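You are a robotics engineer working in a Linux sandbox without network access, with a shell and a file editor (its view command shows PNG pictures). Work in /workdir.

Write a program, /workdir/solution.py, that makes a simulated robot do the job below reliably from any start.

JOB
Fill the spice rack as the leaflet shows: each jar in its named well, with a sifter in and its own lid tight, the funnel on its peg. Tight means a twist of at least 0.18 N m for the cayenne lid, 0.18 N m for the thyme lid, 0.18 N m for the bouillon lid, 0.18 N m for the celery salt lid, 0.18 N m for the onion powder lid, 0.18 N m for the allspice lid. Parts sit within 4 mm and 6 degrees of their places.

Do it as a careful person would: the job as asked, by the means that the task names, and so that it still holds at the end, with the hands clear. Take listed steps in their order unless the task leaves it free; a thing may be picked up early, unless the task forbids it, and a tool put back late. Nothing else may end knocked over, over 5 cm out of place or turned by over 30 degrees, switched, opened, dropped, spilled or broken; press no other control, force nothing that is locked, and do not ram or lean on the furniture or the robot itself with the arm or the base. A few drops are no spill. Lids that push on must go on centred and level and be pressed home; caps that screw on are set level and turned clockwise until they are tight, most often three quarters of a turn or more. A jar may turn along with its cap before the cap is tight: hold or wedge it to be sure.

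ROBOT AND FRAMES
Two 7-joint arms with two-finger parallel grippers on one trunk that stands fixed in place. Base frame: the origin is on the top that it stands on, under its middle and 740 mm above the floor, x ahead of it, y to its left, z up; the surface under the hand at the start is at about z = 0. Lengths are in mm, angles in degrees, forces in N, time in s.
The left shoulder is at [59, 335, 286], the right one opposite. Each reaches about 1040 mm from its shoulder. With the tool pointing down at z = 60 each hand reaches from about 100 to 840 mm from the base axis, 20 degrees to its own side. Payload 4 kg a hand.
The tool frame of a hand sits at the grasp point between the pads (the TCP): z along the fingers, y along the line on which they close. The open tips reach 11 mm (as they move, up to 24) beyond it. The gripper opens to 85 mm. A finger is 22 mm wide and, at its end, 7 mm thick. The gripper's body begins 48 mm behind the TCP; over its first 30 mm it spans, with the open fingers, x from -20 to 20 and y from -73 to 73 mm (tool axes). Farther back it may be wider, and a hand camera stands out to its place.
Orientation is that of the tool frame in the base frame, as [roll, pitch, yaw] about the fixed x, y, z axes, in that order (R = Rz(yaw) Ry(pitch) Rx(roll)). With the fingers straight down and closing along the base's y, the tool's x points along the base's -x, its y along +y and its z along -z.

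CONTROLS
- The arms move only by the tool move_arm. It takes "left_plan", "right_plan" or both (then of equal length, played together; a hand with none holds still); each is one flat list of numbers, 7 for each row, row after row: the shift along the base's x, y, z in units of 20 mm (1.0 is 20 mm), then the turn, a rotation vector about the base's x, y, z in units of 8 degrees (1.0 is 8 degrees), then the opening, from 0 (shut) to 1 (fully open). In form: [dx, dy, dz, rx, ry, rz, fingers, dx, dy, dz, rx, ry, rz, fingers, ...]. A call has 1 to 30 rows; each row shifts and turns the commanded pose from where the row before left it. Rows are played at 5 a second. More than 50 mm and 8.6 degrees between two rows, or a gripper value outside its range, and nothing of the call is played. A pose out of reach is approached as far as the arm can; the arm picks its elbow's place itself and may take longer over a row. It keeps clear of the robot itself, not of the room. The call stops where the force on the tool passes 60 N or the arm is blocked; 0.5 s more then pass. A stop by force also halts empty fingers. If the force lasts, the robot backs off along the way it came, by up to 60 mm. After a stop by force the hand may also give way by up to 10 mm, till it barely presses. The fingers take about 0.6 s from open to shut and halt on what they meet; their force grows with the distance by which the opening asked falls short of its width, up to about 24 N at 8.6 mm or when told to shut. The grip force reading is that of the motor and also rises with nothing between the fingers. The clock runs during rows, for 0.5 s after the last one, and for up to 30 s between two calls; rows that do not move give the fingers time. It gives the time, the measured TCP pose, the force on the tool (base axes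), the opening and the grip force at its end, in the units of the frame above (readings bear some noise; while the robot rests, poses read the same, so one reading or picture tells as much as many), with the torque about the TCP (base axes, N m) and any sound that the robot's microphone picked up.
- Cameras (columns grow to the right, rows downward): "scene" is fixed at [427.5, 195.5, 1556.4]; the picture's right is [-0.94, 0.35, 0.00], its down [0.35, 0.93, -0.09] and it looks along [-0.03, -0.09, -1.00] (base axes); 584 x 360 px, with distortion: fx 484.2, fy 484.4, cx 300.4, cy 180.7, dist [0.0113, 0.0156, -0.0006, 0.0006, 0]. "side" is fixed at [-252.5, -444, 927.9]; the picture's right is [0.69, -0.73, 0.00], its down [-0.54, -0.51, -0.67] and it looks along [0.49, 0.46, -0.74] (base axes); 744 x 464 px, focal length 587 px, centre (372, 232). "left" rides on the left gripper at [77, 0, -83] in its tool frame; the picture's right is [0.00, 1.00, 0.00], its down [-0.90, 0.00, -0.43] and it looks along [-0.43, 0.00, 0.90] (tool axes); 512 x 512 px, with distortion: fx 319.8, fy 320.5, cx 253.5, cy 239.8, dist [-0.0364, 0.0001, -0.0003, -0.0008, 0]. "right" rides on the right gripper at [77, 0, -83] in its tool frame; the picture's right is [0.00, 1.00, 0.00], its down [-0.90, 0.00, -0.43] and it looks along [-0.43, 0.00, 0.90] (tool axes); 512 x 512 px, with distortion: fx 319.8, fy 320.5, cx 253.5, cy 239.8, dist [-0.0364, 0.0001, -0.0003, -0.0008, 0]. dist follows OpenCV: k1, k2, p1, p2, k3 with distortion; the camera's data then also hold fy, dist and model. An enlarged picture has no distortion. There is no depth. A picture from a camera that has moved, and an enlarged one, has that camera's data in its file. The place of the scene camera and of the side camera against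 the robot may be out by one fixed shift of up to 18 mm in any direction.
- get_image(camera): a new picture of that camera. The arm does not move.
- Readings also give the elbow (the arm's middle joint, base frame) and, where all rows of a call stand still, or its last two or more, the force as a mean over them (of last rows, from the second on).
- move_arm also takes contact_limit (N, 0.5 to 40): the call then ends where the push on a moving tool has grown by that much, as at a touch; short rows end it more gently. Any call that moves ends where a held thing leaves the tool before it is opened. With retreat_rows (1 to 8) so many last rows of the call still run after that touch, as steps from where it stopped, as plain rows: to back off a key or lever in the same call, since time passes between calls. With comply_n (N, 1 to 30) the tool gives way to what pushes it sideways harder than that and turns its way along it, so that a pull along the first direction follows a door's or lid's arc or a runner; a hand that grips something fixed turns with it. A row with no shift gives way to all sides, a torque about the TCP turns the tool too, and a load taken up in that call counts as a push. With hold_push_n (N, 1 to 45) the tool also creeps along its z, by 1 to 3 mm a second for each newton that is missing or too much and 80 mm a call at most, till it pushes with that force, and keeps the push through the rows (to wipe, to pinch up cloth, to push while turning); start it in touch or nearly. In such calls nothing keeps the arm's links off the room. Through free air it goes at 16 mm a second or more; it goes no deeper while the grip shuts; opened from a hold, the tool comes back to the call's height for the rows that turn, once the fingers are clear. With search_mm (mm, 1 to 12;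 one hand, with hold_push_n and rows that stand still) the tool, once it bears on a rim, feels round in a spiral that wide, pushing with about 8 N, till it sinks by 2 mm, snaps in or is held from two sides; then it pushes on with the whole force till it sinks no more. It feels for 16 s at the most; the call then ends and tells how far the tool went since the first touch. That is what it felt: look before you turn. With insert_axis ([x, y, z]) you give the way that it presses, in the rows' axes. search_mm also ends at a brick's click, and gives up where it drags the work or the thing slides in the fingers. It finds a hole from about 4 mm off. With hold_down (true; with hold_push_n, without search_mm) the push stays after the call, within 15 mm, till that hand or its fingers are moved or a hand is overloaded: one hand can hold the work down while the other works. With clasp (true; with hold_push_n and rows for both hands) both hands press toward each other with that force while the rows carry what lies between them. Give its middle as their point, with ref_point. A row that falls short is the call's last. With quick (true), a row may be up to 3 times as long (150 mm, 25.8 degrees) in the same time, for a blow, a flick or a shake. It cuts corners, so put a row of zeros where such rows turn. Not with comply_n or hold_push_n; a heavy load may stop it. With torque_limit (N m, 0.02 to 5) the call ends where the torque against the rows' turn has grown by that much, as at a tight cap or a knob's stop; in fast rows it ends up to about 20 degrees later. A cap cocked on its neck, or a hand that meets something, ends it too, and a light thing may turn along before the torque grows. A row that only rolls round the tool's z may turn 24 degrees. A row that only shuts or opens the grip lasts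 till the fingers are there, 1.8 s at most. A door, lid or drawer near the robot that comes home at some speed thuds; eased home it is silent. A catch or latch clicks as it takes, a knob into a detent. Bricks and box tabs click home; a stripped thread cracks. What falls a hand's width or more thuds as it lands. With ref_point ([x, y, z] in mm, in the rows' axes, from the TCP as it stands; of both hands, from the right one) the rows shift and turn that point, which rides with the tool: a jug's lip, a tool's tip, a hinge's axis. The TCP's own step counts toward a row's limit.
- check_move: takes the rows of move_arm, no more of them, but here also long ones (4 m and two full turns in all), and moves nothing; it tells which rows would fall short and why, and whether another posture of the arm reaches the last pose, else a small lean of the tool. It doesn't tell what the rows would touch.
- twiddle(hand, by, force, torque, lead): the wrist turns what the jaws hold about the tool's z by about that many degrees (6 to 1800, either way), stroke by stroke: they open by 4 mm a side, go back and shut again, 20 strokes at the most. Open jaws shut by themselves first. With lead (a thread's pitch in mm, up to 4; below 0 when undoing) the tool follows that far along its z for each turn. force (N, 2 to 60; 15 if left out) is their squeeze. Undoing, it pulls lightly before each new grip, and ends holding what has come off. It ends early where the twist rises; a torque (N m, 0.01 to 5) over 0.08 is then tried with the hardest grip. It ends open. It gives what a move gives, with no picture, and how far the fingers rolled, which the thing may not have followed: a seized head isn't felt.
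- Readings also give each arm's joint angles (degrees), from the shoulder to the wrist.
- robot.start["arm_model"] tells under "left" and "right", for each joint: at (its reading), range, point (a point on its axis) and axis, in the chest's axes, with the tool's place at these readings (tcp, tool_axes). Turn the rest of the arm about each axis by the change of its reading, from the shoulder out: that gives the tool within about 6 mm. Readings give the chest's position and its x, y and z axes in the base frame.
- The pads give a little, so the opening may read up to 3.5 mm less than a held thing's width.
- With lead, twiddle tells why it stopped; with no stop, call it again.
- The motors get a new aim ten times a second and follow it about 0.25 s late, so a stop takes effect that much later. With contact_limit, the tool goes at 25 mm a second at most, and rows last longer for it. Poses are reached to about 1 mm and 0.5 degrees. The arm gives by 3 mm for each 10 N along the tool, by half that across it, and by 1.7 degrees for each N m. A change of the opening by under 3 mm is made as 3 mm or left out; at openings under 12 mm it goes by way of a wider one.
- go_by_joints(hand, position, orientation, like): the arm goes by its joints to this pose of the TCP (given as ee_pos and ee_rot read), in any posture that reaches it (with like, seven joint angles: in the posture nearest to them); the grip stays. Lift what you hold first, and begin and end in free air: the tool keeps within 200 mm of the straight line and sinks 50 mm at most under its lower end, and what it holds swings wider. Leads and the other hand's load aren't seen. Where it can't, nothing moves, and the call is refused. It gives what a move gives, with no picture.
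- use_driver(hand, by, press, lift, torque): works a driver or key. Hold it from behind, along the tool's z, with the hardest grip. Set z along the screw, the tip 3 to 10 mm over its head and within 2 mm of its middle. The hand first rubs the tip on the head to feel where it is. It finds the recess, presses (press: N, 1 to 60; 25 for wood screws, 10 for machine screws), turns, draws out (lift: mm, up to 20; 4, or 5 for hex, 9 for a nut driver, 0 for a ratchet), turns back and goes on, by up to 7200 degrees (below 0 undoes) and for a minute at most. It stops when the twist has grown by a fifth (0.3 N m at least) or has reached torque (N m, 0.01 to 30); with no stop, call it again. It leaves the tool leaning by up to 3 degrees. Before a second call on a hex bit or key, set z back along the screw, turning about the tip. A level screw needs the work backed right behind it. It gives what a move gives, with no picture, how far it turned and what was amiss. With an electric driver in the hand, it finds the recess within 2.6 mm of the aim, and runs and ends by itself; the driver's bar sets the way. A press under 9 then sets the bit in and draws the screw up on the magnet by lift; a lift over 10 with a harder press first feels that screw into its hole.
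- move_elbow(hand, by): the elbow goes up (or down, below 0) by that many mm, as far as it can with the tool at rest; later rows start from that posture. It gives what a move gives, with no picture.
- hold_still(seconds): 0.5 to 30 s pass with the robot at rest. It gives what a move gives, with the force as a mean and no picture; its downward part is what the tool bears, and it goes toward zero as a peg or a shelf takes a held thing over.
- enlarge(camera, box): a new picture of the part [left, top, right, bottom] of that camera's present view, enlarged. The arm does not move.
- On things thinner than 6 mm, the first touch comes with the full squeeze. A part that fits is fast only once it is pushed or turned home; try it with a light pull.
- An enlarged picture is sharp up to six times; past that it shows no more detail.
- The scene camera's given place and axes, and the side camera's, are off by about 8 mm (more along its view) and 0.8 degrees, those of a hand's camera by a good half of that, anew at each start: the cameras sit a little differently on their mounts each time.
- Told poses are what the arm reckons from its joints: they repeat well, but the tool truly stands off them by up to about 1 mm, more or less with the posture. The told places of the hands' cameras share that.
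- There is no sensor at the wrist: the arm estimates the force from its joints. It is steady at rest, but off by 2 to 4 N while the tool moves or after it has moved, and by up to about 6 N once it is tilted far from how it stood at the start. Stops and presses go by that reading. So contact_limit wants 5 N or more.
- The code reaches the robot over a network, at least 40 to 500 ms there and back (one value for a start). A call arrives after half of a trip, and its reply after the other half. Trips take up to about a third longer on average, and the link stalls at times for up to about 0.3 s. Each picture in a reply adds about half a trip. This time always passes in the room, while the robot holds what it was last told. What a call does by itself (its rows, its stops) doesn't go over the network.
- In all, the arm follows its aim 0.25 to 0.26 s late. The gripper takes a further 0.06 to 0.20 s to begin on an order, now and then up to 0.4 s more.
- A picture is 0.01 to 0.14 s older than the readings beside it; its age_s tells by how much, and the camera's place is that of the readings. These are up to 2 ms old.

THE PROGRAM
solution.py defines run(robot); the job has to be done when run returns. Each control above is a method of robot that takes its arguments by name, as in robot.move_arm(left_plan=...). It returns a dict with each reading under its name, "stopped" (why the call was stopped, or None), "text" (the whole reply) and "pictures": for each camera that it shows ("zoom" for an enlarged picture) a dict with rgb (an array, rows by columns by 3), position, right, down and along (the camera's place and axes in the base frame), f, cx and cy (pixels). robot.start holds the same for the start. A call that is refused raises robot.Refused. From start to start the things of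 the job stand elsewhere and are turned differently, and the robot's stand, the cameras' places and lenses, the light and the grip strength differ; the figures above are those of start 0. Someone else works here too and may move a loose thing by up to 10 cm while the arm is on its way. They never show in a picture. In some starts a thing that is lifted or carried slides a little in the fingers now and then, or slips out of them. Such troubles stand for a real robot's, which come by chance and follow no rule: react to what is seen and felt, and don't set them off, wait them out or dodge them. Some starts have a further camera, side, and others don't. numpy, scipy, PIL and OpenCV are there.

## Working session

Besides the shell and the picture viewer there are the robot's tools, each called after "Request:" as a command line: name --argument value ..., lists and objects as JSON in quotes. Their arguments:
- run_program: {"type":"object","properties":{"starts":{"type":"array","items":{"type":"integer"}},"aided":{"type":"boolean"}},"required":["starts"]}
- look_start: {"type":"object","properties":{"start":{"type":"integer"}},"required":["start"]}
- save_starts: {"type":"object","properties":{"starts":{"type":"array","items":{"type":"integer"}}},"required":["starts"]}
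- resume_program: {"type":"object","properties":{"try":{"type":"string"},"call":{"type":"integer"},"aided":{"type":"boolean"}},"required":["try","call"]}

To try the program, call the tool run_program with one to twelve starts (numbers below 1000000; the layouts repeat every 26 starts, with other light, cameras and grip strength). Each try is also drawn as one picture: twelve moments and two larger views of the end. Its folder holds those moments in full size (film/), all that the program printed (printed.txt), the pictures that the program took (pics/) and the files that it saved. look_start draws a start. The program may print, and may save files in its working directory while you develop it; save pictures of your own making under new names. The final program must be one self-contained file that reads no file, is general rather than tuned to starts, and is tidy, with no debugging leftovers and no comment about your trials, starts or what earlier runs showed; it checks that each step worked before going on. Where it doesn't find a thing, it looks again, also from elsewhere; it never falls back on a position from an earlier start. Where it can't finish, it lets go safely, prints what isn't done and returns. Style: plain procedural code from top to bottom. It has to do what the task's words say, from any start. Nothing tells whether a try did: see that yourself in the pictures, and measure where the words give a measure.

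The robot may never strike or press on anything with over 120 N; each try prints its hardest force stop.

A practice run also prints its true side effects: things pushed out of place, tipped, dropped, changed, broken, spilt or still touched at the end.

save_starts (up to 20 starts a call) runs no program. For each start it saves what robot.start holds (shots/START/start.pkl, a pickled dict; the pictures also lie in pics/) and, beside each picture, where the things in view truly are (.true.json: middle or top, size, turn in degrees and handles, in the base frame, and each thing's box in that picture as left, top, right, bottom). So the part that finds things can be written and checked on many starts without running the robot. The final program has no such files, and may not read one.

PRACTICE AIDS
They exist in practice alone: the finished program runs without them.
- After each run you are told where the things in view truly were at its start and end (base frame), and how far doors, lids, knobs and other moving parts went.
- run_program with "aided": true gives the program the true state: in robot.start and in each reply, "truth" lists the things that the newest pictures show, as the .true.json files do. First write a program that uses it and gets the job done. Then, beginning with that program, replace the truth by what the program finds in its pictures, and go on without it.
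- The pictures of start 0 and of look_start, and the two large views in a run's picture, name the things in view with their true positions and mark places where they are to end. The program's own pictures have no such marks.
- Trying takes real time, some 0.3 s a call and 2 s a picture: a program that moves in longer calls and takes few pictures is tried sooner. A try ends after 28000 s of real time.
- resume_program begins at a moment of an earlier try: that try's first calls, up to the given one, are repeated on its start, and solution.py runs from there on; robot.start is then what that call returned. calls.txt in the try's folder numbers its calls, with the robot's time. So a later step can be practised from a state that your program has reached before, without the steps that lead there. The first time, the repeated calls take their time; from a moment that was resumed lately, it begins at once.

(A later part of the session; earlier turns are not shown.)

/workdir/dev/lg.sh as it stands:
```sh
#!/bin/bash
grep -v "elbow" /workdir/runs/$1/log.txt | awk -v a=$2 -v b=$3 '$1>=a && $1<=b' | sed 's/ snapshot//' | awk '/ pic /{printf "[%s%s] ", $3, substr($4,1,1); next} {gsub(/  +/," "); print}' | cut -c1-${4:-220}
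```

```bash
cd /workdir/dev; cat rec.py; ./lg.sh 028_start24 320 620 220 | uniq -c -f2 | head -150
```

```text
import pickle, time, traceback
np.set_printoptions(precision=1, suppress=True, linewidth=200)
REC=[]; LOG=open('log.txt','w')
def note(*a):
    s=f"{world['readings']['t']:7.1f} "+' '.join(f'{x:.2f}' if isinstance(x,(float,np.floating)) else str(x) for x in a)
    LOG.write(s+'\n'); LOG.flush()
    if a[0] in ('slipped','grasp failed','STOP','FAILED','lose'): print(s[:150])
_snapshot=snapshot
def snapshot(hand):
    v=_snapshot(hand)
    REC.append(dict(hand=hand,tool=tool(hand),opening=float(reading(hand,'grip_width')),t=world['readings']['t'],joints=reading(hand,'joint angles'),tag=traceback.extract_stack()[-2].name,
                    things=[dict(t) for t in world['things']],rack=world.get('rack')))
    note('pic',len(REC)-1,hand,REC[-1]['tag'])
    return v
def dump():
    pickle.dump(dict(rec=REC,**{k:world.get(k) for k in ('wood','mount','rack','leaflet','things')}),open('rec.pkl','wb'))
_call=call
def call(control,**k):
    r=_call(control,**k); s=r.get('stopped')
    if s and 'changed by as much' not in s and control!='twiddle': note('STOP',control,[stance_of(h) for h in HANDS if h+'_plan' in k or k.get('hand')==h],s[:200])
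    if control=='go_by_joints': note('elbow',k['hand'],reading(k['hand'],'joint angles'))
    for l in r.get('text','').splitlines():
        if 'sound' in l or 'heard' in l or 'microphone' in l: note('sound',l)
    return r
_travel=travel
def travel(hand,goal):
    ok=_travel(hand,goal)
    if not ok: note('NO TRAVEL',hand,np.array(goal),'at',stance_of(hand),reading(hand,'joint angles'))
    return ok
_lose=look_again
def look_again(hand,thing):
    note('lose',thing['kind'],thing['spice'],thing['pose'][:2]); _lose(hand,thing)
_fit_part=fit_part
def fit_part(kind,spice):
    ok=_fit_part(kind,spice); note('done' if ok else 'FAILED',kind,spice); dump(); return ok
_get=get_bearings
def get_bearings():
    ok=_get(); note('bearings',world['rack'],world['leaflet'],len(world['things']),world['mount']); dump()
    for t in world['things']: note('   ',t['kind'],t['spice'],t['pose'][[0,1,5]])
    return ok
_run=run
def run(robot):
    try: _run(robot)
    except Exception: print(traceback.format_exc()[-900:]); dump()
    print('t',world['readings']['t'])
      1 [44r] [45r]  330.0 candidate jar [-16.7 220.8 0. ] [ -2.7 214.8 22. ] [90. 9.] 2 0.87
      1 [46r]  337.8 candidate jar [-20.4 216.5 0. ] [ -2.4 214.5 22. ] [90. 9.] 3 0.87
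      1  337.8 take jar onion powder left [ -1. 214.8 35.1 189. -30. ] 62 [-42.9 208.1 22. 0. 90. 9. ]
      1 [47l]  365.7 locate fallen jar onion powder [-42.9 208.1 22. 0. 90. 9. ] 1.00 0.87
      1 [48l]  369.4 locate fallen jar onion powder [-42.9 208.1 22. 0. 90. 9. ] 1.00 0.91
      1  388.0 NO TRAVEL left [342.5 407.8 54.9 90. -29.8] at [-199.9 141.3 339.3 190.8 -29.6] [159. 21.8 10.5 80.9 6.7 105.3 21. ]
      1  391.9 NO TRAVEL left [342.5 411. 54.9 270. -29.8] at [-232.6 261.2 181.6 190.7 -28.7] [160.3 30. -10.6 99.7 4.9 79.6 -3.8]
      1  397.7 NO TRAVEL left [311.7 470.8 54.9 300. -29.8] at [-255.9 365.1 -3.8 185.5 -27.7] [168.8 53. -20.8 103.5 13.8 54.2 -22.2]
      1  401.6 NO TRAVEL left [313.3 468. 54.9 120. -29.8] at [-38.4 515. 110.5 163.2 -29.1] [175.3 65.1 -85.5 124.5 40.7 70.4 -89.2]
      1  402.4 NO TRAVEL left [341.7 408. 54.9 60. -29.8] at [-38.5 514.8 110.6 163.3 -29.1] [175.2 65. -85.4 124.5 40.6 70.4 -89.2]
      1  403.2 NO TRAVEL left [342.5 437.8 54.9 90. -29.8] at [-38.5 514.8 110.6 163.3 -29.1] [175.2 65. -85.4 124.5 40.6 70.4 -89.2]
      1  404.9 NO TRAVEL left [342.5 441. 54.9 270. -29.8] at [-37.6 513. 110.5 162.2 -28.4] [175.5 64.6 -85.6 125.1 41. 70.2 -89. ]
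      1  405.7 NO TRAVEL left [341.7 438. 54.9 60. -29.8] at [-37.6 513. 110.4 162.2 -28.4] [175.5 64.6 -85.6 125.1 41. 70.2 -89. ]
      1  406.6 NO TRAVEL left [283.3 528. 54.9 120. -29.8] at [-37.6 513. 110.4 162.2 -28.4] [175.5 64.6 -85.6 125.1 41. 70.2 -89. ]
      1  407.4 NO TRAVEL left [281.1 530.2 54.9 330. -29.8] at [-37.6 513. 110.4 162.2 -28.4] [175.5 64.6 -85.6 125.1 41. 70.2 -89. ]
      1  408.2 NO TRAVEL left [313.3 498. 54.9 120. -29.8] at [-37.6 513. 110.4 162.2 -28.4] [175.5 64.6 -85.6 125.1 41. 70.2 -89. ]
      1  409.1 NO TRAVEL left [311.7 500.8 54.9 300. -29.8] at [-37.6 513. 110.4 162.2 -28.4] [175.5 64.6 -85.6 125.1 41. 70.2 -89. ]
      1  410.0 NO TRAVEL left [281.7 530.8 54.9 300. -29.8] at [-37.6 513. 110.4 162.2 -28.4] [175.5 64.6 -85.6 125.1 41. 70.2 -89. ]
      1  410.8 NO TRAVEL left [372.5 407.8 54.9 90. -29.8] at [-37.6 513. 110.4 162.2 -28.4] [175.5 64.6 -85.6 125.1 41. 70.2 -89. ]
      1  411.6 NO TRAVEL left [283.9 528.6 54.9 150. -29.8] at [-37.7 514. 110.3 162.7 -28.5] [175.4 64.5 -85.5 125.1 40.9 69.9 -89.2]
      1  413.4 NO TRAVEL left [372.5 411. 54.9 270. -29.8] at [-35.1 506.6 110.5 160.6 -28.1] [175.3 61.1 -83. 126.3 39.1 67.5 -84.6]
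      1  414.3 NO TRAVEL left [311.1 500.2 54.9 330. -29.8] at [-34.8 507.4 109.7 160.2 -28. ] [175.3 67.1 -88.5 126.2 42.9 72.4 -90.8]
      1  415.6 NO TRAVEL left [313.9 498.6 54.9 150. -29.8] at [-36. 506.8 110.5 160.2 -28. ] [175.2 63.5 -85.3 126.1 40.7 69.6 -86.8]
      1  416.5 NO TRAVEL left [341.7 470.8 54.9 300. -29.8] at [-35.9 506.7 110.5 160.2 -28. ] [175.2 63.5 -85.3 126.1 40.7 69.6 -86.8]
      1  417.3 NO TRAVEL left [342.5 467.8 54.9 90. -29.8] at [-35.9 506.7 110.5 160.2 -28. ] [175.2 63.5 -85.3 126.1 40.7 69.6 -86.8]
      1  418.2 NO TRAVEL left [341.7 468. 54.9 60. -29.8] at [-10.4 486.2 111. 159.2 -27.7] [175.1 59.1 -84.1 131.7 38.6 64.1 -86.7]
      1  419.8 NO TRAVEL left [342.5 471. 54.9 270. -29.8] at [ -9.8 484.7 110.6 158.2 -27.9] [175.4 63.8 -88.1 131.7 41.4 68.1 -91.3]
      1  420.6 NO TRAVEL left [312.5 467.8 54.9 90. -29.8] at [ -9.9 484.7 110.6 158.2 -27.9] [175.4 63.7 -88.1 131.7 41.4 68.1 -91.3]
      1  421.5 NO TRAVEL left [371.7 408. 54.9 60. -29.8] at [ -9.9 484.7 110.6 158.2 -27.9] [175.4 63.7 -88.1 131.7 41.4 68.1 -91.3]
      1  422.3 NO TRAVEL left [372.5 437.8 54.9 90. -29.8] at [ -9.9 484.7 110.6 158.2 -27.9] [175.4 63.7 -88.1 131.7 41.4 68.1 -91.3]
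      1  423.2 NO TRAVEL left [371.7 438. 54.9 60. -29.8] at [ -9.9 484.7 110.6 158.2 -27.9] [175.4 63.7 -88.1 131.7 41.4 68.1 -91.3]
      1  424.0 NO TRAVEL left [282.5 527.8 54.9 90. -29.8] at [ -9.9 484.7 110.6 158.2 -27.9] [175.4 63.7 -88.1 131.7 41.4 68.1 -91.3]
      1  424.8 NO TRAVEL left [341.1 470.2 54.9 330. -29.8] at [ -9.9 484.7 110.6 158.2 -27.9] [175.4 63.7 -88.1 131.7 41.4 68.1 -91.3]
      1  425.6 NO TRAVEL left [343.3 468. 54.9 120. -29.8] at [ -9.9 484.7 110.6 158.2 -27.9] [175.4 63.7 -88.1 131.7 41.4 68.1 -91.3]
      1  426.5 NO TRAVEL left [313.3 528. 54.9 120. -29.8] at [ -9.9 484.7 110.6 158.2 -27.9] [175.4 63.7 -88.1 131.7 41.4 68.1 -91.3]
      1  427.3 NO TRAVEL left [311.7 530.8 54.9 300. -29.8] at [ -9.8 484.7 110.9 157.8 -27.7] [175.4 63.7 -88.3 131.8 41.4 68.1 -91.1]
      1  428.2 NO TRAVEL left [311.1 530.2 54.9 330. -29.8] at [ -9.8 484.7 110.9 157.8 -27.7] [175.4 63.7 -88.3 131.8 41.4 68.1 -91.1]
      1  428.9 NO TRAVEL left [343.3 498. 54.9 120. -29.8] at [ -9.8 484.7 110.9 157.8 -27.7] [175.4 63.7 -88.3 131.8 41.4 68.1 -91.1]
      1  429.8 NO TRAVEL left [341.7 500.8 54.9 300. -29.8] at [-10. 485.6 110.4 157.8 -27.7] [175.6 63.7 -88.2 131.7 41.5 68.1 -91.1]
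      1  430.6 NO TRAVEL left [312.5 497.8 54.9 90. -29.8] at [-10.1 485.6 110.4 157.8 -27.7] [175.5 63.7 -88.2 131.7 41.5 68.1 -91.1]
      1  431.5 NO TRAVEL left [341.1 500.2 54.9 330. -29.8] at [-10.1 485.6 110.4 157.8 -27.7] [175.5 63.7 -88.2 131.7 41.5 68.1 -91.1]
      1  432.3 NO TRAVEL left [342.5 497.8 54.9 90. -29.8] at [-10.1 485.6 110.4 157.8 -27.7] [175.5 63.7 -88.2 131.7 41.5 68.1 -91.1]
      1  433.2 NO TRAVEL left [371.7 468. 54.9 60. -29.8] at [ -6.1 481.8 110.5 157.3 -27.4] [175.3 63.4 -88.6 132.8 41.6 67.3 -91.3]
      1  434.0 NO TRAVEL left [371.7 470.8 54.9 300. -29.8] at [ -6.1 482. 110.4 157.3 -27.4] [175.3 63.4 -88.6 132.8 41.6 67.3 -91.3]
      1  434.9 NO TRAVEL left [372.5 467.8 54.9 90. -29.8] at [ -6.1 482. 110.4 157.3 -27.4] [175.3 63.4 -88.6 132.8 41.6 67.3 -91.3]
      1  437.7 NO TRAVEL left [341.7 498. 54.9 60. -29.8] at [ 28.9 480. 240.4 137.6 -27.5] [175.4 26.7 -87. 121.4 7.9 78.3 -47.6]
      1  438.6 NO TRAVEL left [371.1 470.2 54.9 330. -29.8] at [ 29. 480.9 240.9 137.1 -27.3] [175. 23.2 -83.9 121.4 5.6 77.7 -41.9]
      1  439.4 NO TRAVEL left [401.7 438. 54.9 60. -29.8] at [ 29.4 482.8 240.4 137.1 -27.4] [175.8 23.4 -83.4 121.2 5.7 77.6 -42.3]
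      1  440.2 NO TRAVEL left [343.3 438. 54.9 120. -29.8] at [ 30.9 485. 239.5 137.1 -26.9] [175.8 24. -84.6 121.4 6.1 77.1 -43.6]
      1  441.1 NO TRAVEL left [311.1 470.2 54.9 330. -29.8] at [ 31.2 484.7 239.7 136.6 -26.5] [175.2 28.5 -89.8 121.6 9.2 77.5 -49.5]
      1  441.9 NO TRAVEL left [312.5 527.8 54.9 90. -29.8] at [ 30.8 486.4 238.9 136.1 -26.1] [175.3 28.4 -89.8 121.6 9.4 77.2 -49.2]
      1  442.8 NO TRAVEL left [371.7 498. 54.9 60. -29.8] at [ 31. 487.9 239.4 136. -25.7] [175.1 29.3 -91.1 121.6 10.1 77.2 -50.5]
      1  443.7 NO TRAVEL left [341.1 530.2 54.9 330. -29.8] at [ 31.6 487.2 238.9 135.5 -25.8] [175.2 25.6 -87.7 121.7 7.7 76.6 -45.2]
      1  444.7 NO TRAVEL left [342.5 527.8 54.9 90. -29.8] at [ 32.3 489.2 238.9 135.1 -25.3] [175.6 29. -91.2 121.6 10.1 76.9 -49.9]
      1  445.6 NO TRAVEL left [341.1 440.2 54.9 330. -29.8] at [ 32. 489.8 238.4 134.5 -24.9] [175.3 26. -88.8 121.6 8.3 76.2 -45.5]
      1  446.4 NO TRAVEL left [372.5 497.8 54.9 90. -29.8] at [ 32.5 492.3 238.2 134.5 -24.5] [175.3 25.1 -88.2 121.6 7.8 75.7 -44.5]
      1  447.3 NO TRAVEL left [401.7 468. 54.9 60. -29.8] at [ 32.4 492.2 238.2 134.5 -24.5] [175.3 25.1 -88.2 121.6 7.8 75.8 -44.5]
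      1  448.1 NO TRAVEL left [371.1 500.2 54.9 330. -29.8] at [ 32.6 493.6 238.2 134.5 -24.5] [175.6 25.6 -88.5 121.5 8.1 75.8 -45.3]
      1  449.7 NO TRAVEL left [371.7 528. 54.9 60. -29.8] at [ 6.7 522.7 321.3 134.2 -23.8] [175.4 19.4 -86.4 104.9 4.4 92.9 -39.5]
      1  450.5 NO TRAVEL left [401.1 440.2 54.9 330. -29.8] at [ 7.2 524. 320.5 133.6 -23.4] [175.2 19.3 -86.9 105.1 4.5 92.5 -39.2]
      1  451.4 NO TRAVEL left [401.1 470.2 54.9 330. -29.8] at [ 7.2 524. 320.6 133.7 -23.4] [175.2 19.3 -86.9 105. 4.5 92.5 -39.2]
      1  452.2 NO TRAVEL left [343.3 408. 54.9 120. -29.8] at [ 10.4 526. 318.9 133.4 -22.7] [174.8 16.6 -85.1 105.6 2.9 91.4 -36. ]
      1  453.1 NO TRAVEL left [373.3 438. 54.9 120. -29.8] at [ 12. 527. 317.6 133.4 -22.8] [175.6 16.8 -84.7 105.7 2.8 91.2 -36.4]
      1  454.0 NO TRAVEL left [311.7 468. 54.9 60. -29.8] at [ 14.1 529.5 316.9 132.9 -22.3] [175.8 16.6 -84.9 105.8 2.8 90.6 -36.3]
      1  454.8 NO TRAVEL left [401.7 408. 54.9 60. -29.8] at [ 14.6 530.3 316. 132.9 -22.1] [175.1 17.3 -86.3 106. 3.1 90.2 -36.9]
      1  455.7 NO TRAVEL left [371.1 440.2 54.9 330. -29.8] at [ 15.4 531.7 316.7 132.5 -21.9] [175.3 17.2 -86.4 105.9 3.1 90.2 -36.8]
      1  456.5 NO TRAVEL left [402.5 407.8 54.9 90. -29.8] at [ 16. 531.9 316.1 132.5 -21.9] [175.6 17.2 -86.2 105.9 3.1 90.1 -36.8]
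      1  457.3 NO TRAVEL left [311.7 498. 54.9 60. -29.8] at [ 16.4 533.2 315.8 132.5 -21.5] [175.1 17. -86.6 106.1 3. 89.6 -36.7]
      1  458.2 NO TRAVEL left [402.5 437.8 54.9 90. -29.8] at [ 17.2 534. 315.5 132.1 -21.2] [175.1 16.8 -86.8 106.1 3. 89.4 -36.5]
      1  460.6 NO TRAVEL left [163.3 200.8 54.9 240. -29.8] at [ -2.6 516.3 294.8 116.1 -19.7] [175.5 12.5 -81.3 109.8 4.9 87. -15.3]
      1  461.5 NO TRAVEL left [340.8 529.4 54.9 0. -29.8] at [ -0.9 517.7 294.1 115.1 -19.3] [175. 13.9 -83.9 109.9 6. 86.7 -16.8]
      1  462.4 NO TRAVEL left [370.8 499.4 54.9 0. -29.8] at [ -0.9 519.9 293.6 114.6 -18.8] [175.3 16.8 -87.5 109.9 8.4 86.8 -21.2]
      1  471.9 lose jar onion powder [363.2 565.1]
      1  473.4 STOP go_by_joints [array([338.6, 522.1, 260.3, 60. , 0.1])] refused: it found no way there; nothing moved
      1 [49l]  479.1 STOP go_by_joints [array([342. , 530.4, 298.9, 170.4, -0.3])] refused: it found no way there; nothing moved
      1 [50l]  484.0 STOP go_by_joints [array([342.6, 530. , 299.8, 79.3, -0.1])] refused: it found no way there; nothing moved
      1 [51l]  484.0 candidate jar [353.3 532.9 0. ] [343.3 530.9 22. ] [ 90. 240.] 3 0.90
      1  484.0 take jar onion powder left [336.8 519.8 36.6 240. -15. ] 62 [363.8 566.4 22. 0. 90. 240. ]
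      1 [52l]  493.4 locate fallen jar onion powder [363.8 566.4 22. 0. 90. 240. ] 1.00 0.87
      1 [53l]  497.0 locate fallen jar onion powder [363.8 566.4 22. 0. 90. 240. ] 1.00 0.90
      1  507.9 NO TRAVEL left [342.5 518.5 81.4 90. 60. ] at [241. 324.9 276. -66.3 3.2] [ 173.4 16.9 -176.5 126.1 -2.3 70.1 77.1]
      1  511.4 NO TRAVEL left [333. 504.8 81.4 330. 60. ] at [290. 531.2 111.3 -29.9 59.6] [ 89.1 -45.6 -175.4 128.1 -54. 66. 175.4]
      1  514.4 NO TRAVEL left [342.5 488.5 81.4 90. 60. ] at [572.9 622.9 110.6 37.2 59.5] [ 175.4 -49.6 -147.9 128.8 -175.1 51.9 151. ]
      1  515.2 NO TRAVEL left [372.5 518.5 81.4 90. 60. ] at [571.8 623.4 110.5 37.2 59.5] [ 175.2 -49.6 -147.9 128.9 -174.9 52.2 150.9]
      1  519.2 NO TRAVEL left [363. 504.8 81.4 330. 60. ] at [321.6 530.5 110.5 -30. 59.8] [ 94.6 -45.9 -175.2 127.9 -59.2 66. 175.3]
      1  522.2 NO TRAVEL left [312.5 518.5 81.4 90. 60. ] at [557. 609.6 109.5 36.2 59.5] [ 175.4 -49.4 -148.2 132.5 -174.9 55.9 151.6]
      1  528.2 take jar onion powder left [564.6 617.8 72.1 35.8 0. ] 62 [564.6 617.8 0. 0. 0. 35.8]
      1  531.4 NO TRAVEL left [564.6 617.8 182.1 35.8 0. ] at [455.6 550.9 129.7 36.5 18.2] [ 153.3 -23.3 -176.2 118.9 -173.6 -20.1 168.1]
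      1  531.4 take jar onion powder left [564.6 617.8 72.1 305.8 0. ] 62 [564.6 617.8 0. 0. 0. 35.8]
      1  532.2 NO TRAVEL left [564.6 617.8 182.1 305.8 0. ] at [457.6 549.8 130.5 35.6 17.7] [ 153.2 -23.4 -176.5 118.2 -173.9 -21.1 169.1]
      1  532.2 take jar onion powder left [564.6 617.8 72.1 125.8 0. ] 62 [564.6 617.8 0. 0. 0. 35.8]
      1  534.8 NO TRAVEL left [564.6 617.8 182.1 125.8 0. ] at [514.3 608.3 166.5 103.5 7.1] [ 152.7 -36.3 -175.4 82.4 -175.1 -59.8 105.1]
      1  534.8 take jar onion powder left [560. 614.5 71.4 35.8 15. ] 62 [564.6 617.8 0. 0. 0. 35.8]
      1  538.7 NO TRAVEL left [536.9 597.8 177.6 35.8 15. ] at [461.6 586.8 169.4 193.6 10.1] [ 151.8 -36.1 -175.3 83. -175.4 -69.5 16.3]
      1  538.7 take jar onion powder left [568. 613.2 71.4 305.8 -15. ] 62 [564.6 617.8 0. 0. 0. 35.8]
      1  540.8 NO TRAVEL left [584.6 590.1 177.6 305.8 -15. ] at [482.7 605.9 171.2 170.9 11.6] [ 152.5 -38. -176.5 79.1 -171. -69.5 35.3]
      1  540.8 take jar onion powder left [561.3 622.5 71.4 305.8 15. ] 62 [564.6 617.8 0. 0. 0. 35.8]
      1  545.0 NO TRAVEL left [544.6 645.5 177.6 305.8 15. ] at [470.4 644.1 173.5 51. 14.1] [ 145.5 -27.3 -176.5 98.9 -174.5 -40.7 162.9]
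      1  545.0 take jar onion powder left [561.3 622.5 71.4 125.8 -15. ] 62 [564.6 617.8 0. 0. 0. 35.8]
      1  546.3 NO TRAVEL left [544.6 645.5 177.6 125.8 -15. ] at [456.8 648.3 167.3 69. 8.7] [ 145.1 -30.4 -175.5 93.5 -175.3 -49.6 147. ]
      1  546.3 take jar onion powder left [555.7 611.3 69.2 35.8 30. ] 62 [564.6 617.8 0. 0. 0. 35.8]
      1  551.1 NO TRAVEL left [511.1 579.2 164.4 35.8 30. ] at [339.5 536. 161.3 199.3 17.3] [ 148.9 -27.4 -174.5 102.7 -175.8 -66.2 14.5]
      1  551.1 take jar onion powder left [568. 613.2 71.4 125.8 15. ] 62 [564.6 617.8 0. 0. 0. 35.8]
      1  552.8 NO TRAVEL left [584.6 590.1 177.6 125.8 15. ] at [338. 533.7 161.8 205.4 17.7] [ 148.4 -27.6 -175.6 102.6 -175.1 -66.9 7.2]
      1  552.8 take jar onion powder left [551.9 608.6 65.7 35.8 45. ] 62 [564.6 617.8 0. 0. 0. 35.8]
      1 [54l]  558.8 locate jar onion powder [559.9 609.2 0. 0. 0. 37.6] [-0.8 1.1 1.6] 0.91
      1  558.8 grasp failed moved jar [-63. -46.1 78.1 0.1 -0.1] 62.0
      1  560.4 take jar onion powder left [564.4 612.7 71.4 37.6 -15. ] 62 [559.9 609.2 0. 0. 0. 37.6]
      1 [55l]  563.9 locate jar onion powder [558.6 608.9 0. 0. 0. 37. ] [-1.3 -0.3 -0.6] 0.92
      1 [56l]  569.0 locate jar onion powder [558. 608.1 0. 0. 0. 37.3] [-0.6 -0.8 0.3] 0.92
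      1  582.6 take jar onion powder left [424.1 539.6 72.1 30. 0. ] 62 [424.1 539.6 0. 0. 0. 30. ]
      1 [57l]  583.7 locate jar onion powder [424.9 540.5 0. 0. 0. 30.2] [0.9 0.9 0.2] 0.86
      1 [58l]  587.8 locate jar onion powder [424.7 539.7 0. 0. 0. 30.1] [-0.2 -0.7 -0.1] 0.87
      1  596.1 NO TRAVEL left [389.1 200.7 157.2 364.2 -0.1] at [324. 347.1 239.5 16.4 0.1] [ 176.4 1.1 -174.4 121.2 0. 59.8 -7.3]
      1  604.3 take jar onion powder left [313.2 469.6 72.1 30.3 0. ] 62 [313.2 469.6 0. 0. 0. 30.3]
      1  605.6 STOP go_by_joints [array([313.3, 469.1, 181.4, 30.3, 0.1])] refused: it found no way there; nothing moved
      1 [59l]  605.6 locate jar onion powder [312.8 469.9 0. 0. 0. 30.3] [-0.4 0.3 -0. ] 0.94
      1 [60l]  610.1 locate jar onion powder [313. 469.9 0. 0. 0. 30.3] [0.2 0. 0. ] 0.94
      1  618.0 NO TRAVEL left [389.6 200.7 157.1 364.2 -0.3] at [380.4 353.8 239.7 17.5 -0.4] [ 176.4 -6.8 -174.1 112.6 -1. 61. -7.6]
```

```bash
cd /workdir; ls runs | tail -20; d=$(ls -d runs/*028_start24*); ls $d; awk '$0 ~ /3[6-9][0-9]\.[0-9]/' $d/calls.txt | head -30 | cut -c1-250; cat dev/lg.sh; cat src/1_model.py
```

```text
025_start28
025_start4
025_start9
026_start17
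026_start19
026_start21
026_start23
026_start24
026_start32
026_start33
026_start40
027_start33
028_start1
028_start10
028_start14
028_start17
028_start2
028_start21
028_start24
028_start7
calls.txt
film
film.png
log.txt
pics
printed.txt
rec.pkl
solution.py
176 360.8 s move_arm
177 363.5 s move_arm
178 365.7 s go_by_joints
179 365.8 s get_image
180 369.4 s move_arm
181 369.5 s get_image
182 371.9 s move_arm
183 373.5 s move_arm
184 374.7 s move_arm
185 386.3 s move_arm
186 387.0 s move_arm
187 388.0 s move_arm
188 389.9 s move_arm
189 391.9 s move_arm
190 394.1 s move_arm
191 397.7 s move_arm
748 1390.7 s twiddle
749 1391.8 s move_arm
750 1393.0 s move_arm
751 1393.0 s get_image
752 1395.6 s move_arm
753 1395.7 s get_image
754 1399.5 s move_arm
755 1399.6 s get_image
#!/bin/bash
grep -v "elbow" /workdir/runs/$1/log.txt | awk -v a=$2 -v b=$3 '$1>=a && $1<=b' | sed 's/ snapshot//' | awk '/ pic /{printf "[%s%s] ", $3, substr($4,1,1); next} {gsub(/  +/," "); print}' | cut -c1-${4:-220}
"""Fill the spice rack: jars into their wells, sifters in, lids tight, funnel on its peg.

Lengths are in mm and angles in degrees. A place on the table is (x, y, yaw), a tool pose is
(position, rotation matrix). Everything is found with the two hand cameras.
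"""
import functools
import itertools

import cv2
import numpy as np
from scipy.optimize import least_squares
from scipy.spatial.transform import Rotation

# ---------------------------------------------------------------------------------------------
# The parts and the robot
# ---------------------------------------------------------------------------------------------

# In the leaflet's order: colour of label and lid, colour of the spice, and the well's middle and
# rim height in the rack's frame (x toward the peg, y toward the high row).
SPICES = {
    "bouillon": ("yellow", "yellow", (38, 48, 62)),
    "thyme": ("green", "olive", (-32, 48, 62)),
    "cayenne": ("red", "red", (-102, 48, 62)),
    "allspice": ("orange", "brown", (38, -30, 30)),
    "onion powder": ("purple", "pale", (-32, -30, 30)),
    "celery salt": ("blue", "pale", (-102, -30, 30)),
}
WELL_HALF, WELL_DEPTH = 22.7, 18
PEG, PEG_RADIUS, PEG_TOP = (108, -30, 12), 8, 52
JAR_HALF, JAR_HEIGHT, JAR_SHOULDER, NECK_RADIUS, SPICE_LEVEL = 22, 82, 70, 18, 74
LABEL_FACE, LABEL_HALF, LABEL_FOOT, LABEL_TOP = 22.2, 18.6, 21, 61
SIFTER_RADIUS, SIFTER_HEIGHT, PLUG_RADIUS, HOLE_RING, HOLE_RADIUS = 18.5, 15, 14.9, 9.2, 2.1
LID_RADIUS, LID_HEIGHT = 22.3, 21
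FUNNEL_RADIUS, FUNNEL_HEIGHT, SPOUT_BORE = 26.3, 50, 4.4

# Each kind as a column: half the side of a square one, the radius of a round one, the height.
SHAPES = {"jar": (JAR_HALF, 0, JAR_HEIGHT), "sifter": (0, SIFTER_RADIUS, SIFTER_HEIGHT),
          "lid": (0, LID_RADIUS, LID_HEIGHT), "funnel": (0, FUNNEL_RADIUS, FUNNEL_HEIGHT)}

# The round kinds as stacks of cones, each with the radius and height of its two ends.
PROFILES = {"sifter": [((PLUG_RADIUS, 0), (PLUG_RADIUS, 7.5)), ((SIFTER_RADIUS, 7.5), (SIFTER_RADIUS, SIFTER_HEIGHT))],
            "lid": [((LID_RADIUS, 0), (LID_RADIUS, LID_HEIGHT))],
            "funnel": [((FUNNEL_RADIUS, 0), (6.6, 27)), ((6.6, 27), (5.6, FUNNEL_HEIGHT))]}

# The pitch of each kind when it lies on its side or is propped up, and the tilt from which it falls back on its foot.
LYING = {"jar": 90, "sifter": 90, "lid": 90, "funnel": 113}
PROPPED = {"jar": (30, 60), "sifter": (30, 60, 135), "lid": (30, 60), "funnel": (55, 140)}
RIGHTING = {"jar": 17, "sifter": 35, "lid": 35, "funnel": 40}

# How each kind is taken: the finger tips' height on it, the opening on the way down, its width there.
GRIPS = {"jar": (50, 62, 44), "sifter": (9, 54, 36.8), "lid": (10.5, 62, 44.7), "funnel": (36, 40, 12.8)}
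FIRST_LOOK, LAST_LOOK = 110, 45
SAG = JAR_SHOULDER - GRIPS["jar"][0] - 1
LEANS = (-45, -30, -15, 0, 15, 30, 45, 60)

# In a tight spot each kind may also be taken this much deeper, and this far off its middle.
LEEWAY = {"jar": ((7, -3, -13), (0, -16, 16)), "sifter": ((7, 0), (0, -5, 5)),
          "lid": ((7, 1, -4), (0, -6, 6)), "funnel": ((7, 0), (0, -5, 5))}

# How each kind is fitted: its seat's height over the jar's foot, how far over the seat it meets
# the rim, how far over that it is aimed from, and the force in N that presses it home.
FITS = {"jar": (0, WELL_DEPTH, 55, 10), "sifter": (74.5, 7.5, 50, 25), "lid": (76.5, 13, 70, 10), "funnel": (0, 40, 60, 6)}

# How far over its seat a part counts as in. A lid that is past the sifter's edge may have caught the thread, and would lift the jar.
SEATED = {"jar": 2.7, "sifter": 2.7, "lid": 7.5, "funnel": 2.7}
BELOW = {"sifter": "jar", "lid": "sifter"}
NUDGES = [np.array([[radius * np.cos(angle), radius * np.sin(angle), 0] for angle in np.arange(count) * 2 * np.pi / count])
          for radius, count in ((0, 1), (0, 1), (1.2, 5), (2.3, 8))]

# The lids: their order, the thread, the wrist's turn in one stroke and at least in all, and the twist in N m.
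LID_ORDER = ("allspice", "onion powder", "celery salt", "bouillon", "thyme", "cayenne")
THREAD_LEAD, THREAD_DEPTH, STROKE, LEAST_TURN, TORQUE = 3, 5, 100, 240, 0.3

# Colours as (hue range, saturation range) in the plane of log(R/G) and log(G/B), once the
# table's wood has been balanced to WOOD.
WOOD = np.array([191.5, 160.5, 112.0])
COLOURS = {
    "red": ((-15, 28), (0.45, 9)),
    "orange": ((28, 60), (0.72, 9)),
    "yellow": ((64, 100), (0.6, 9)),
    "green": ((112, 175), (0.25, 9)),
    "blue": ((-170, -100), (0.25, 9)),
    "purple": ((-90, -20), (0.25, 9)),
    "olive": ((76, 125), (0.24, 0.7)),
    "brown": ((18, 49), (0.22, 0.7)),
    "pale": ((45, 125), (0.06, 0.23)),
    "white": ((-181, 181), (0, 0.15)),
}

# How things differ from the wood in log(R/G), log(G/B) and log brightness: each label and spice,
# the sifters, and the funnel's outside and inside. Beside these last, what is darker than SHADOW is shadow.
SHADOW = -0.25
PLAIN_TINTS = {"sifter": (-0.13, -0.26, 0.18), "funnel": (-0.07, -0.16, -0.1), "mouth": (-0.15, -0.33, -0.1)}
TINTS = {
    "bouillon": ((0.13, 0.87, -0.65), (0.06, 0.56, -0.1)),
    "thyme": ((-0.43, 0.21, -0.9), (-0.12, 0.14, -0.4)),
    "cayenne": ((0.8, -0.09, -0.9), (0.74, 0.01, -0.54)),
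    "allspice": ((0.6, 0.42, -0.9), (0.16, -0.01, -0.7)),
    "onion powder": ((0.22, -0.6, -0.85), (-0.11, -0.11, 0.24)),
    "celery salt": ((-0.33, -0.69, -0.85), (-0.13, -0.13, 0.13)),
}

HANDS = ("left", "right")
FULL_OPENING = 85
UPPER_ARM, FOREARM, WRIST = 421, 314, 310
CAMERA = (77, 0, -83)

# What is known at the moment: the robot's readings, the cameras' mounts and where things are.
world = {}


def spin(yaw):
    c, s = np.cos(np.radians(yaw)), np.sin(np.radians(yaw))
    return np.array([[c, -s, 0], [s, c, 0], [0, 0, 1]])


def turn(vector):
    return Rotation.from_rotvec(vector, degrees=True).as_matrix()


def wrap(angle, period=360):
    return (angle + period / 2) % period - period / 2


def placed(points, place):
    """Points of a thing's own frame in the base frame."""
    return np.asarray(points, float) @ spin(place[2]).T + [place[0], place[1], 0]


def grid(*axes):
    return np.stack(np.meshgrid(*axes, indexing="ij"), -1).reshape(-1, len(axes)).astype(float)


def tip_reach(opening):
    """How far the finger tips stand beyond the TCP; they swing forward as they close."""
    return np.sqrt(57.5 ** 2 - (opening / 2 - 5.7) ** 2) - 33


def gripper_boxes(opening):
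    """The gripper as boxes (x range, y range, z range) in the tool frame."""
    pad, tip = opening / 2, tip_reach(opening)
    finger = [((-11, 11), (pad, pad + 7), (tip - 8, tip)),
              ((-11, 11), (pad, pad + 14), (tip - 40, tip - 8)),
              ((-15, 15), (pad + 2, pad + 31), (tip - 57, tip - 40)),
              ((-15, 15), (pad + 10, max(pad + 33, 58)), (-55, tip - 57)),
              ((-15, 15), (40, max(pad + 33, 68)), (-85, -55))]
    mirrored = [(x, (-y[1], -y[0]), z) for x, y, z in finger]
    body = [((-20, 20), (-42, 42), (-100, -48)),
            ((-55, -30), (-20, 20), (-120, -82)),
            ((62, 100), (-15, 15), (-116, -83)),
            ((35, 80), (-47, 47), (-168, -137))]
    return finger + mirrored + body
```

```bash
cd /workdir; cat src/4_look.py
```

```text
# ---------------------------------------------------------------------------------------------
# Looking around
# ---------------------------------------------------------------------------------------------

def snapshot(hand):
    picture = call("get_image", camera=hand)["pictures"][hand]
    if hand not in world["wood"]:
        world["wood"][hand] = wood_colour([picture])
    return make_view(picture, world["wood"][hand], world["mount"][hand], tool(hand), reading(hand, "grip_width"))


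def usable(hand, stances, room=25):
    """Those of the stances that the empty hand can take."""
    stances = [s for s in stances if in_reach(hand, s)]
    if not stances:
        return []
    gaps = clearance(stances, hand_points(FULL_OPENING), obstacles() + arm_solids(other_hand(hand)))
    return [s for s, gap in zip(stances, gaps) if gap >= room]


def viewpoint(point, height, azimuth):
    """The upright stance that brings a point to the middle of the picture's open part."""
    return np.array([*(point[:2] + spin(azimuth)[:2, 0] * (0.22 * height - 65)), height, azimuth, 0])


def park(hand, work=()):
    """Take the hand out of the way, high up on its own side and far from the places of work."""
    def distance(stance):
        return min([np.hypot(*(stance[:2] - place[:2])) for place in [world["rack"], *work]] + [420])

    places = [around_shoulder(hand, radius, around, 380) for around in (45, 70, 20, 95, -10, -35) for radius in (320, 240, 170)]
    places = sorted(usable(hand, places, 45), key=lambda place: -distance(place))
    if any(np.linalg.norm(place[:3] - tool(hand)[0]) < 10 and distance(place) > distance(places[0]) - 30 for place in places):
        return
    any(travel(hand, place) for place in places)


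def views_from(hand, choices):
    """A picture from the first usable stance of each list."""
    world["opening"][hand] = FULL_OPENING if not held(hand) else 0
    for stances in choices:
        if any(travel(hand, stance) for stance in usable(hand, stances, 35)[:2]):
            yield snapshot(hand)


def views_round(hand, point, heights):
    """Pictures of a place from all round."""
    outward, sense = bearing(point[:2] - shoulder(hand)[:2]), -1 if turn_now(hand) > 0 else 1
    return views_from(hand, [[viewpoint(point, z, outward + sense * turned) for z in (height, 200, 330, 420)]
                             for turned, height in zip((-135, -45, 45, 135), heights)])


def sweep(hand, height, turned, angles):
    """Pictures from a circle round the shoulder, drawn in where something is in the way."""
    turned *= 1 if hand == "left" else -1
    return views_from(hand, [[around_shoulder(hand, radius, around, height, turned) for radius in (400, 310, 220)]
                             for around in angles])


def first_views():
    """Draw both hands up and back, where nothing can be in the way, and look over the table."""
    for hand in sorted(HANDS, key=lambda h: -abs(tool(h)[0][1])):
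        start, goal = stance_of(hand), np.array([260, 220 if hand == "left" else -220, 460, 180, -10])
        up = raised(start, max(340 - start[2], 0))
        play(hand, [up] + swing(hand, up, goal, turn_now(hand), 0))
        square_elbow(hand)
    return {hand: [snapshot(hand)] for hand in HANDS}


def calibrate(hand, views):
    """Fit the camera's mount, and with it the rack's place, to all views that show the empty rack."""
    shape, sightings = rack_outline(), []
    for view in views:
        score, place = find_rack(view)
        if score > 0.6:
            pose, fit = fit_outline(view, shape, standing(place), (8, 8, 6, 1.5, 1.5, 3), 4)
            if fit > 0.6:
                sightings.append((view, find_edges(view, shape, pose, 1.5), pose[[0, 1, 5]]))
    sightings = [s for s in sightings if np.hypot(*(s[2] - sightings[-1][2])[:2]) < 30]
    if not sightings:
        return
    known = world["calibrated"] and np.hypot(*(world["rack"] - sightings[-1][2])[:2]) < 15

    def misses(figures):
        mount, place, strays = figures[:6], figures[6:9], figures[9:].reshape(-1, 3)
        parts = [edge_misses(mounted(view, mount), shape, standing(place) + [*stray, 0, 0, 0], edges)[edges[2] > 0.06]
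                 for (view, edges, _), stray in zip(sightings, strays)]
        return np.concatenate([np.arcsinh(part / 0.4) * 0.4 / 0.6 for part in parts]
                              + [mount / [3, 3, 4, 0.5, 0.5, 0.5], strays.ravel() / 0.4,
                                 known * wrap(place - world["rack"]) / [0.7, 0.7, 0.2]])

    figures = least_squares(misses, np.r_[np.zeros(6), sightings[-1][2], np.zeros(3 * len(sightings))]).x
    world["mount"][hand] = figures[:6]
    if not known and len(sightings) > 2:
        world["rack"], world["calibrated"] = figures[6:9], True


def get_bearings():
    """Find the rack, the leaflet and the loose things, and calibrate both cameras; tells whether the rack is there."""
    views = first_views()
    score, rack = max((find_rack(views[hand][0]) for hand in HANDS), key=lambda found: found[0])
    for hand, around in itertools.product(HANDS, (-40, 0, 40)):
        if score < 0.6:
            for view in views_from(hand, [[around_shoulder(hand, 200, around, 480)]]):
                views[hand].append(view)
                score, rack = max((score, rack), find_rack(view), key=lambda found: found[0])
    if score < 0.6:
        return False
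    score, leaflet = find_leaflet(views["left"] + views["right"], rack)
    if score < 0.25:
        away = rack[2] + (0 if (spin(rack[2]) @ [0, 1, 0])[:2] @ rack[:2] > 0 else 180)
        leaflet = np.array([*placed((0, 100, 0), (*rack[:2], away))[:2], away])
    world.update(rack=rack, leaflet=leaflet)
    for hand in sorted(HANDS, key=lambda h: np.hypot(*(rack - shoulder(h))[:2])):
        park(other_hand(hand))
        views[hand] += views_round(hand, placed((-32, 0, 0), world["rack"]), (260, 180, 260, 180))
        views[hand] += sweep(hand, 400, 90, (-85, -45, -5, 35, 75, 115))
        calibrate(hand, views[hand])
    take_note([mounted(view, world["mount"][hand]) for hand in HANDS for view in views[hand]])
    return True


# ---------------------------------------------------------------------------------------------
# Keeping track of the things
# ---------------------------------------------------------------------------------------------

def sort_for(kind, spice):
    """The sort of thing that a step needs; the sifters are all alike."""
    return {"kind": kind, "spice": None if kind == "sifter" else spice}


def is_like(one, other, within=None):
    alike = (one["kind"], one["spice"]) == (other["kind"], other["spice"])
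    return alike and (within is None or np.hypot(*(one["pose"] - other["pose"])[:2]) < within)


def without(things, thing):
    return [other for other in things if other is not thing]


def is_loose(thing):
    return not thing["hand"] and not thing["seat"]


def has_fallen(thing):
    """Whether a loose thing does anything but stand upright on the table."""
    return not thing["seat"] and (thing["pose"][4] != 0 or abs(thing["pose"][2]) > 1)


def one_is_missing(sort):
    return sum(is_like(sort, thing) for thing in world["things"]) < (len(SPICES) if sort["kind"] == "sifter" else 1)


def explained(sighting, solids):
    """Whether the line of sight through a sighting's top meets one of these solids."""
    camera = sighting["camera"]
    ray = sighting["pose"][:3] + [0, 0, SHAPES[sighting["kind"]][2] - 6] - camera
    points = camera + np.linspace(0.2, -camera[2] / ray[2], 100)[:, None] * ray
    return any(distances(points, solid).min() < 0 for solid in solids)


def evidence(sightings):
    return max(s["score"] for s in sightings) + 0.03 * min(len(sightings) - 1, 3)


def doubt_of(sighting):
    """How much less a sighting counts for the times that nothing could be taken there."""
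    return 0.08 * sum(is_like(sighting, miss, 15) for miss in world["misses"])


def add_thing(sort, pose):
    world["things"].append({"kind": sort["kind"], "spice": sort["spice"], "pose": pose, "last_seen": pose[:3],
                            "hand": None, "seat": None})


def take_note(views):
    """Bring the list of things that stand on the table up to date with what these views show."""
    solids = fixtures() + [thing_solid(thing) for thing in world["things"] if thing["seat"] or (is_loose(thing) and has_fallen(thing))]
    sightings = [dict(s, score=s["score"] - doubt_of(s)) for view in views for s in find_things(view) if not explained(s, solids)]
    unseen = []
    for thing in filter(is_loose, world["things"]):
        if any(is_like(s, thing, 8) and s["score"] > 0.7 for s in sightings):
            solids.append(thing_solid(thing))
        elif not has_fallen(thing):
            unseen.append(thing)
    sightings = [s for s in sightings if not explained(s, solids)]
    while sightings:
        group = max(([other for other in sightings if is_like(s, other, 10)] for s in sightings), key=evidence)
        if evidence(group) < 0.82:
            return
        best = max(group, key=lambda s: s["score"])
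        found = dict(best, pose=np.r_[np.median([s["pose"][:2] for s in group], 0), best["pose"][2:]])
        gone = [t for t in unseen if is_like(t, found, 35) or (not one_is_missing(found) and is_like(t, found, 150)
                and any(in_sight(view, body(t)).all() for view in views))]
        accepted = gone or (one_is_missing(found) and not explained(found, map(thing_solid, unseen)))
        if gone:
            thing = min(gone, key=lambda t: np.linalg.norm((t["pose"] - found["pose"])[:2]))
            thing["pose"] = found["pose"]
            unseen = without(unseen, thing)
        elif accepted:
            add_thing(found, found["pose"])
            world["ground"].append(found["pose"][:2])
        sightings = [s for s in sightings if not is_like(s, found, 10) and s is not best
                     and not (accepted and explained(s, [thing_solid(found)]))]


def landing_places(step):
    """A grid over the work place: on the table, on the rack and on what is in it."""
    span = np.arange(-650, 650, step)
    spots = placed(grid(span, span, [0]), world["rack"])
    for solid in rack_solids(world["rack"])[:3] + [thing_solid(thing) for thing in world["things"] if thing["seat"]]:
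        over = distances(spots * [1, 1, 0] + [0, 0, solid[0][2]], solid) < 0
        spots[over, 2] = np.maximum(spots[over, 2], solid[0][2] + solid[2][2])
    return spots.reshape(len(span), len(span), 3)


def toward(view, spot, apart_from=None):
    """The view without the things and the steps of the rack that may stand between the camera and a spot."""
    point = spot + [0, 0, 6]
    nearer = point + 0.01 * (view["place"] - point)
    shapes = [(thing_solid(thing), body(thing)) for thing in without(world["things"], apart_from) if not thing["hand"]]
    shapes += [(step, step[0] + grid(*zip(-step[2], step[2])) @ step[1].T) for step in rack_solids(world["rack"])[:3]]
    return hiding(view, [points for solid, points in shapes if 0 < distances(nearer, solid) < distances(point, solid) - 0.1])


def look_alikes(view, sort):
    """All that is known and could be taken for a thing of this sort: loose things, its like, and labels of its colour."""
    shapes = [body(t) for t in world["things"] if is_loose(t) or (t["seat"] and is_like(t, sort))]
    if sort["spice"]:
        shapes.append(placed(label_points(sort["spice"]), world["rack"]))
        for jar in [t for t in world["things"] if t["seat"] == ("jar", sort["spice"])]:
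            faces = faces_toward(camera_from(view, jar["pose"]))
            shapes += [posed(jar_label(yaw), jar["pose"]) for yaw, facing in faces if facing > 0]
    return shapes


def find_fallen(views, sort):
    """Poses in which, going by these views, a thing of this sort may lie, each with how sure that is."""
    kind, spice, step = sort["kind"], sort["spice"], 4
    views = [hiding(view, look_alikes(view, sort)) for view in views]
    spots, colour = landing_places(step), SPICES[spice][0] if spice else "white"
    pixels = [project(view, spots + [0, 0, 36 if kind == "jar" else 14]) for view in views]
    votes, seen = (sum(sample(view[name] & view["open"], p) for view, p in zip(views, pixels)) for name in (colour, "open"))
    inside, outside = (cv2.filter2D(votes / np.maximum(seen, 2), -1, ring_kernel(*radii, step)) for radii in ((0, 12), (40, 50)))
    solids, matches = fixtures(), []
    for cell in peaks(inside - outside, 0.25, 5)[:30]:
        middle = spots[cell] + [0, 0, 14]
        watching = [view for view in (toward(view, spots[cell]) for view in views) if in_sight(view, middle[None])[0]
                    and all(distances(np.linspace(middle, view["place"], 40), solid).min() > 0 for solid in solids)]
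        if len(watching) > 1 and len(matches) < 8:
            propped = any(distances(spots[cell], solid) < 30 for solid in solids)
            pose, likeness = match_resting(watching, kind, spice, spots[cell], propped)
            note("candidate", kind, spots[cell], middle_of(kind, pose), pose[4:], len(watching), likeness)
            unlikely = (spots[cell][2] > JAR_HEIGHT) * (1 + (pose[4] == 180))
            doubt = doubt_of(dict(sort, pose=pose)) + 0.08 * (len(watching) < 3) + 0.12 * unlikely
            matches.append((pose, likeness - doubt))
    return matches


def search_views(hand, near=None):
    """Pictures from round a place, or from all over."""
    park(other_hand(hand), [] if near is None else [near])
    if near is None:
        yield from sweep(hand, 300, -90, (135, 100, 65, 30, -5, -40, -70, -100, -130))
        yield from sweep(hand, 330, 0, (-130, -100, -65, -30, 5, 40, 75, 110))
    else:
        yield from views_from(hand, [[viewpoint(near, z, stance_of(hand)[3]) for z in (260, 330)]])
        yield from views_round(hand, near, (300,) * 4)


def complete_the_list(sorts):
    """Look all over with one hand and the other until none of these sorts is missing."""
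    for hand in (world["hand"], other_hand(world["hand"])):
        views = search_views(hand)
        while any(map(one_is_missing, sorts)) and (view := next(views, None)):
            take_note([view])


def look_for(sort, hand, near=None):
    """Look for a missing thing that may have fallen, until it is seen for sure or the hand has looked from everywhere."""
    for hand in (hand, other_hand(hand)):
        views, recent, best = search_views(hand, near), [], (None, 0.6)
        while one_is_missing(sort) and best[1] < 0.8 and (view := next(views, None)):
            take_note([view])
            recent = recent[-4:] + [view]
            if len(recent) > 2 and one_is_missing(sort):
                best = max([best] + find_fallen(recent, sort), key=score_of)
        if one_is_missing(sort) and best[0] is not None:
            add_thing(sort, best[0])


def look_again(hand, thing):
    """Strike a thing off the list, and look for it round the place where it was last seen for certain."""
    others = without(world["things"], thing)
    world["things"] = list(others)
    look_for(thing, hand, thing["last_seen"])
    for found in world["things"][len(others):]:
        if is_like(found, thing):
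            found["last_seen"] = thing["last_seen"]
```

```bash
cd /workdir; awk '$1>=360 && $1<=404' runs/028_start24/log.txt | cut -c1-330; grep -h STOP runs/02[5678]*/log.txt | sed 's/.*\] //' | cut -c1-130 | sed 's/[0-9.]\+/N/g' | sort | uniq -c | sort -rn | head -20
```

```text
  365.7 elbow left [141.7  22.7 -11.1 129.5  15.2  58.2   6.3]
  365.7 pic 47 left snapshot
  365.7 locate fallen jar onion powder [-42.9 208.1  22.    0.   90.    9. ] 1.00 0.87
  369.4 pic 48 left snapshot
  369.4 locate fallen jar onion powder [-42.9 208.1  22.    0.   90.    9. ] 1.00 0.91
  388.0 NO TRAVEL left [342.5 407.8  54.9  90.  -29.8] at [-199.9  141.3  339.3  190.8  -29.6] [159.   21.8  10.5  80.9   6.7 105.3  21. ]
  391.9 NO TRAVEL left [342.5 411.   54.9 270.  -29.8] at [-232.6  261.2  181.6  190.7  -28.7] [160.3  30.  -10.6  99.7   4.9  79.6  -3.8]
  397.7 NO TRAVEL left [311.7 470.8  54.9 300.  -29.8] at [-255.9  365.1   -3.8  185.5  -27.7] [168.8  53.  -20.8 103.5  13.8  54.2 -22.2]
  401.6 NO TRAVEL left [313.3 468.   54.9 120.  -29.8] at [-38.4 515.  110.5 163.2 -29.1] [175.3  65.1 -85.5 124.5  40.7  70.4 -89.2]
  402.4 NO TRAVEL left [341.7 408.   54.9  60.  -29.8] at [-38.5 514.8 110.6 163.3 -29.1] [175.2  65.  -85.4 124.5  40.6  70.4 -89.2]
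  403.2 NO TRAVEL left [342.5 437.8  54.9  90.  -29.8] at [-38.5 514.8 110.6 163.3 -29.1] [175.2  65.  -85.4 124.5  40.6  70.4 -89.2]
     62 refused: it found no way there; nothing moved
      5 stopped in row N (right hand): the held thing left the tool; the commanded pose is now the measured one
      4 stopped in row N (right hand): the force on the tool passed its limit at N N (the readings are from after the stop); the commande
      3 stopped in row N (left hand): the held thing left the tool; the commanded pose is now the measured one
      1 stopped in row N (left hand): the force on the tool passed its limit at N N (the readings are from after the stop); the commanded
```

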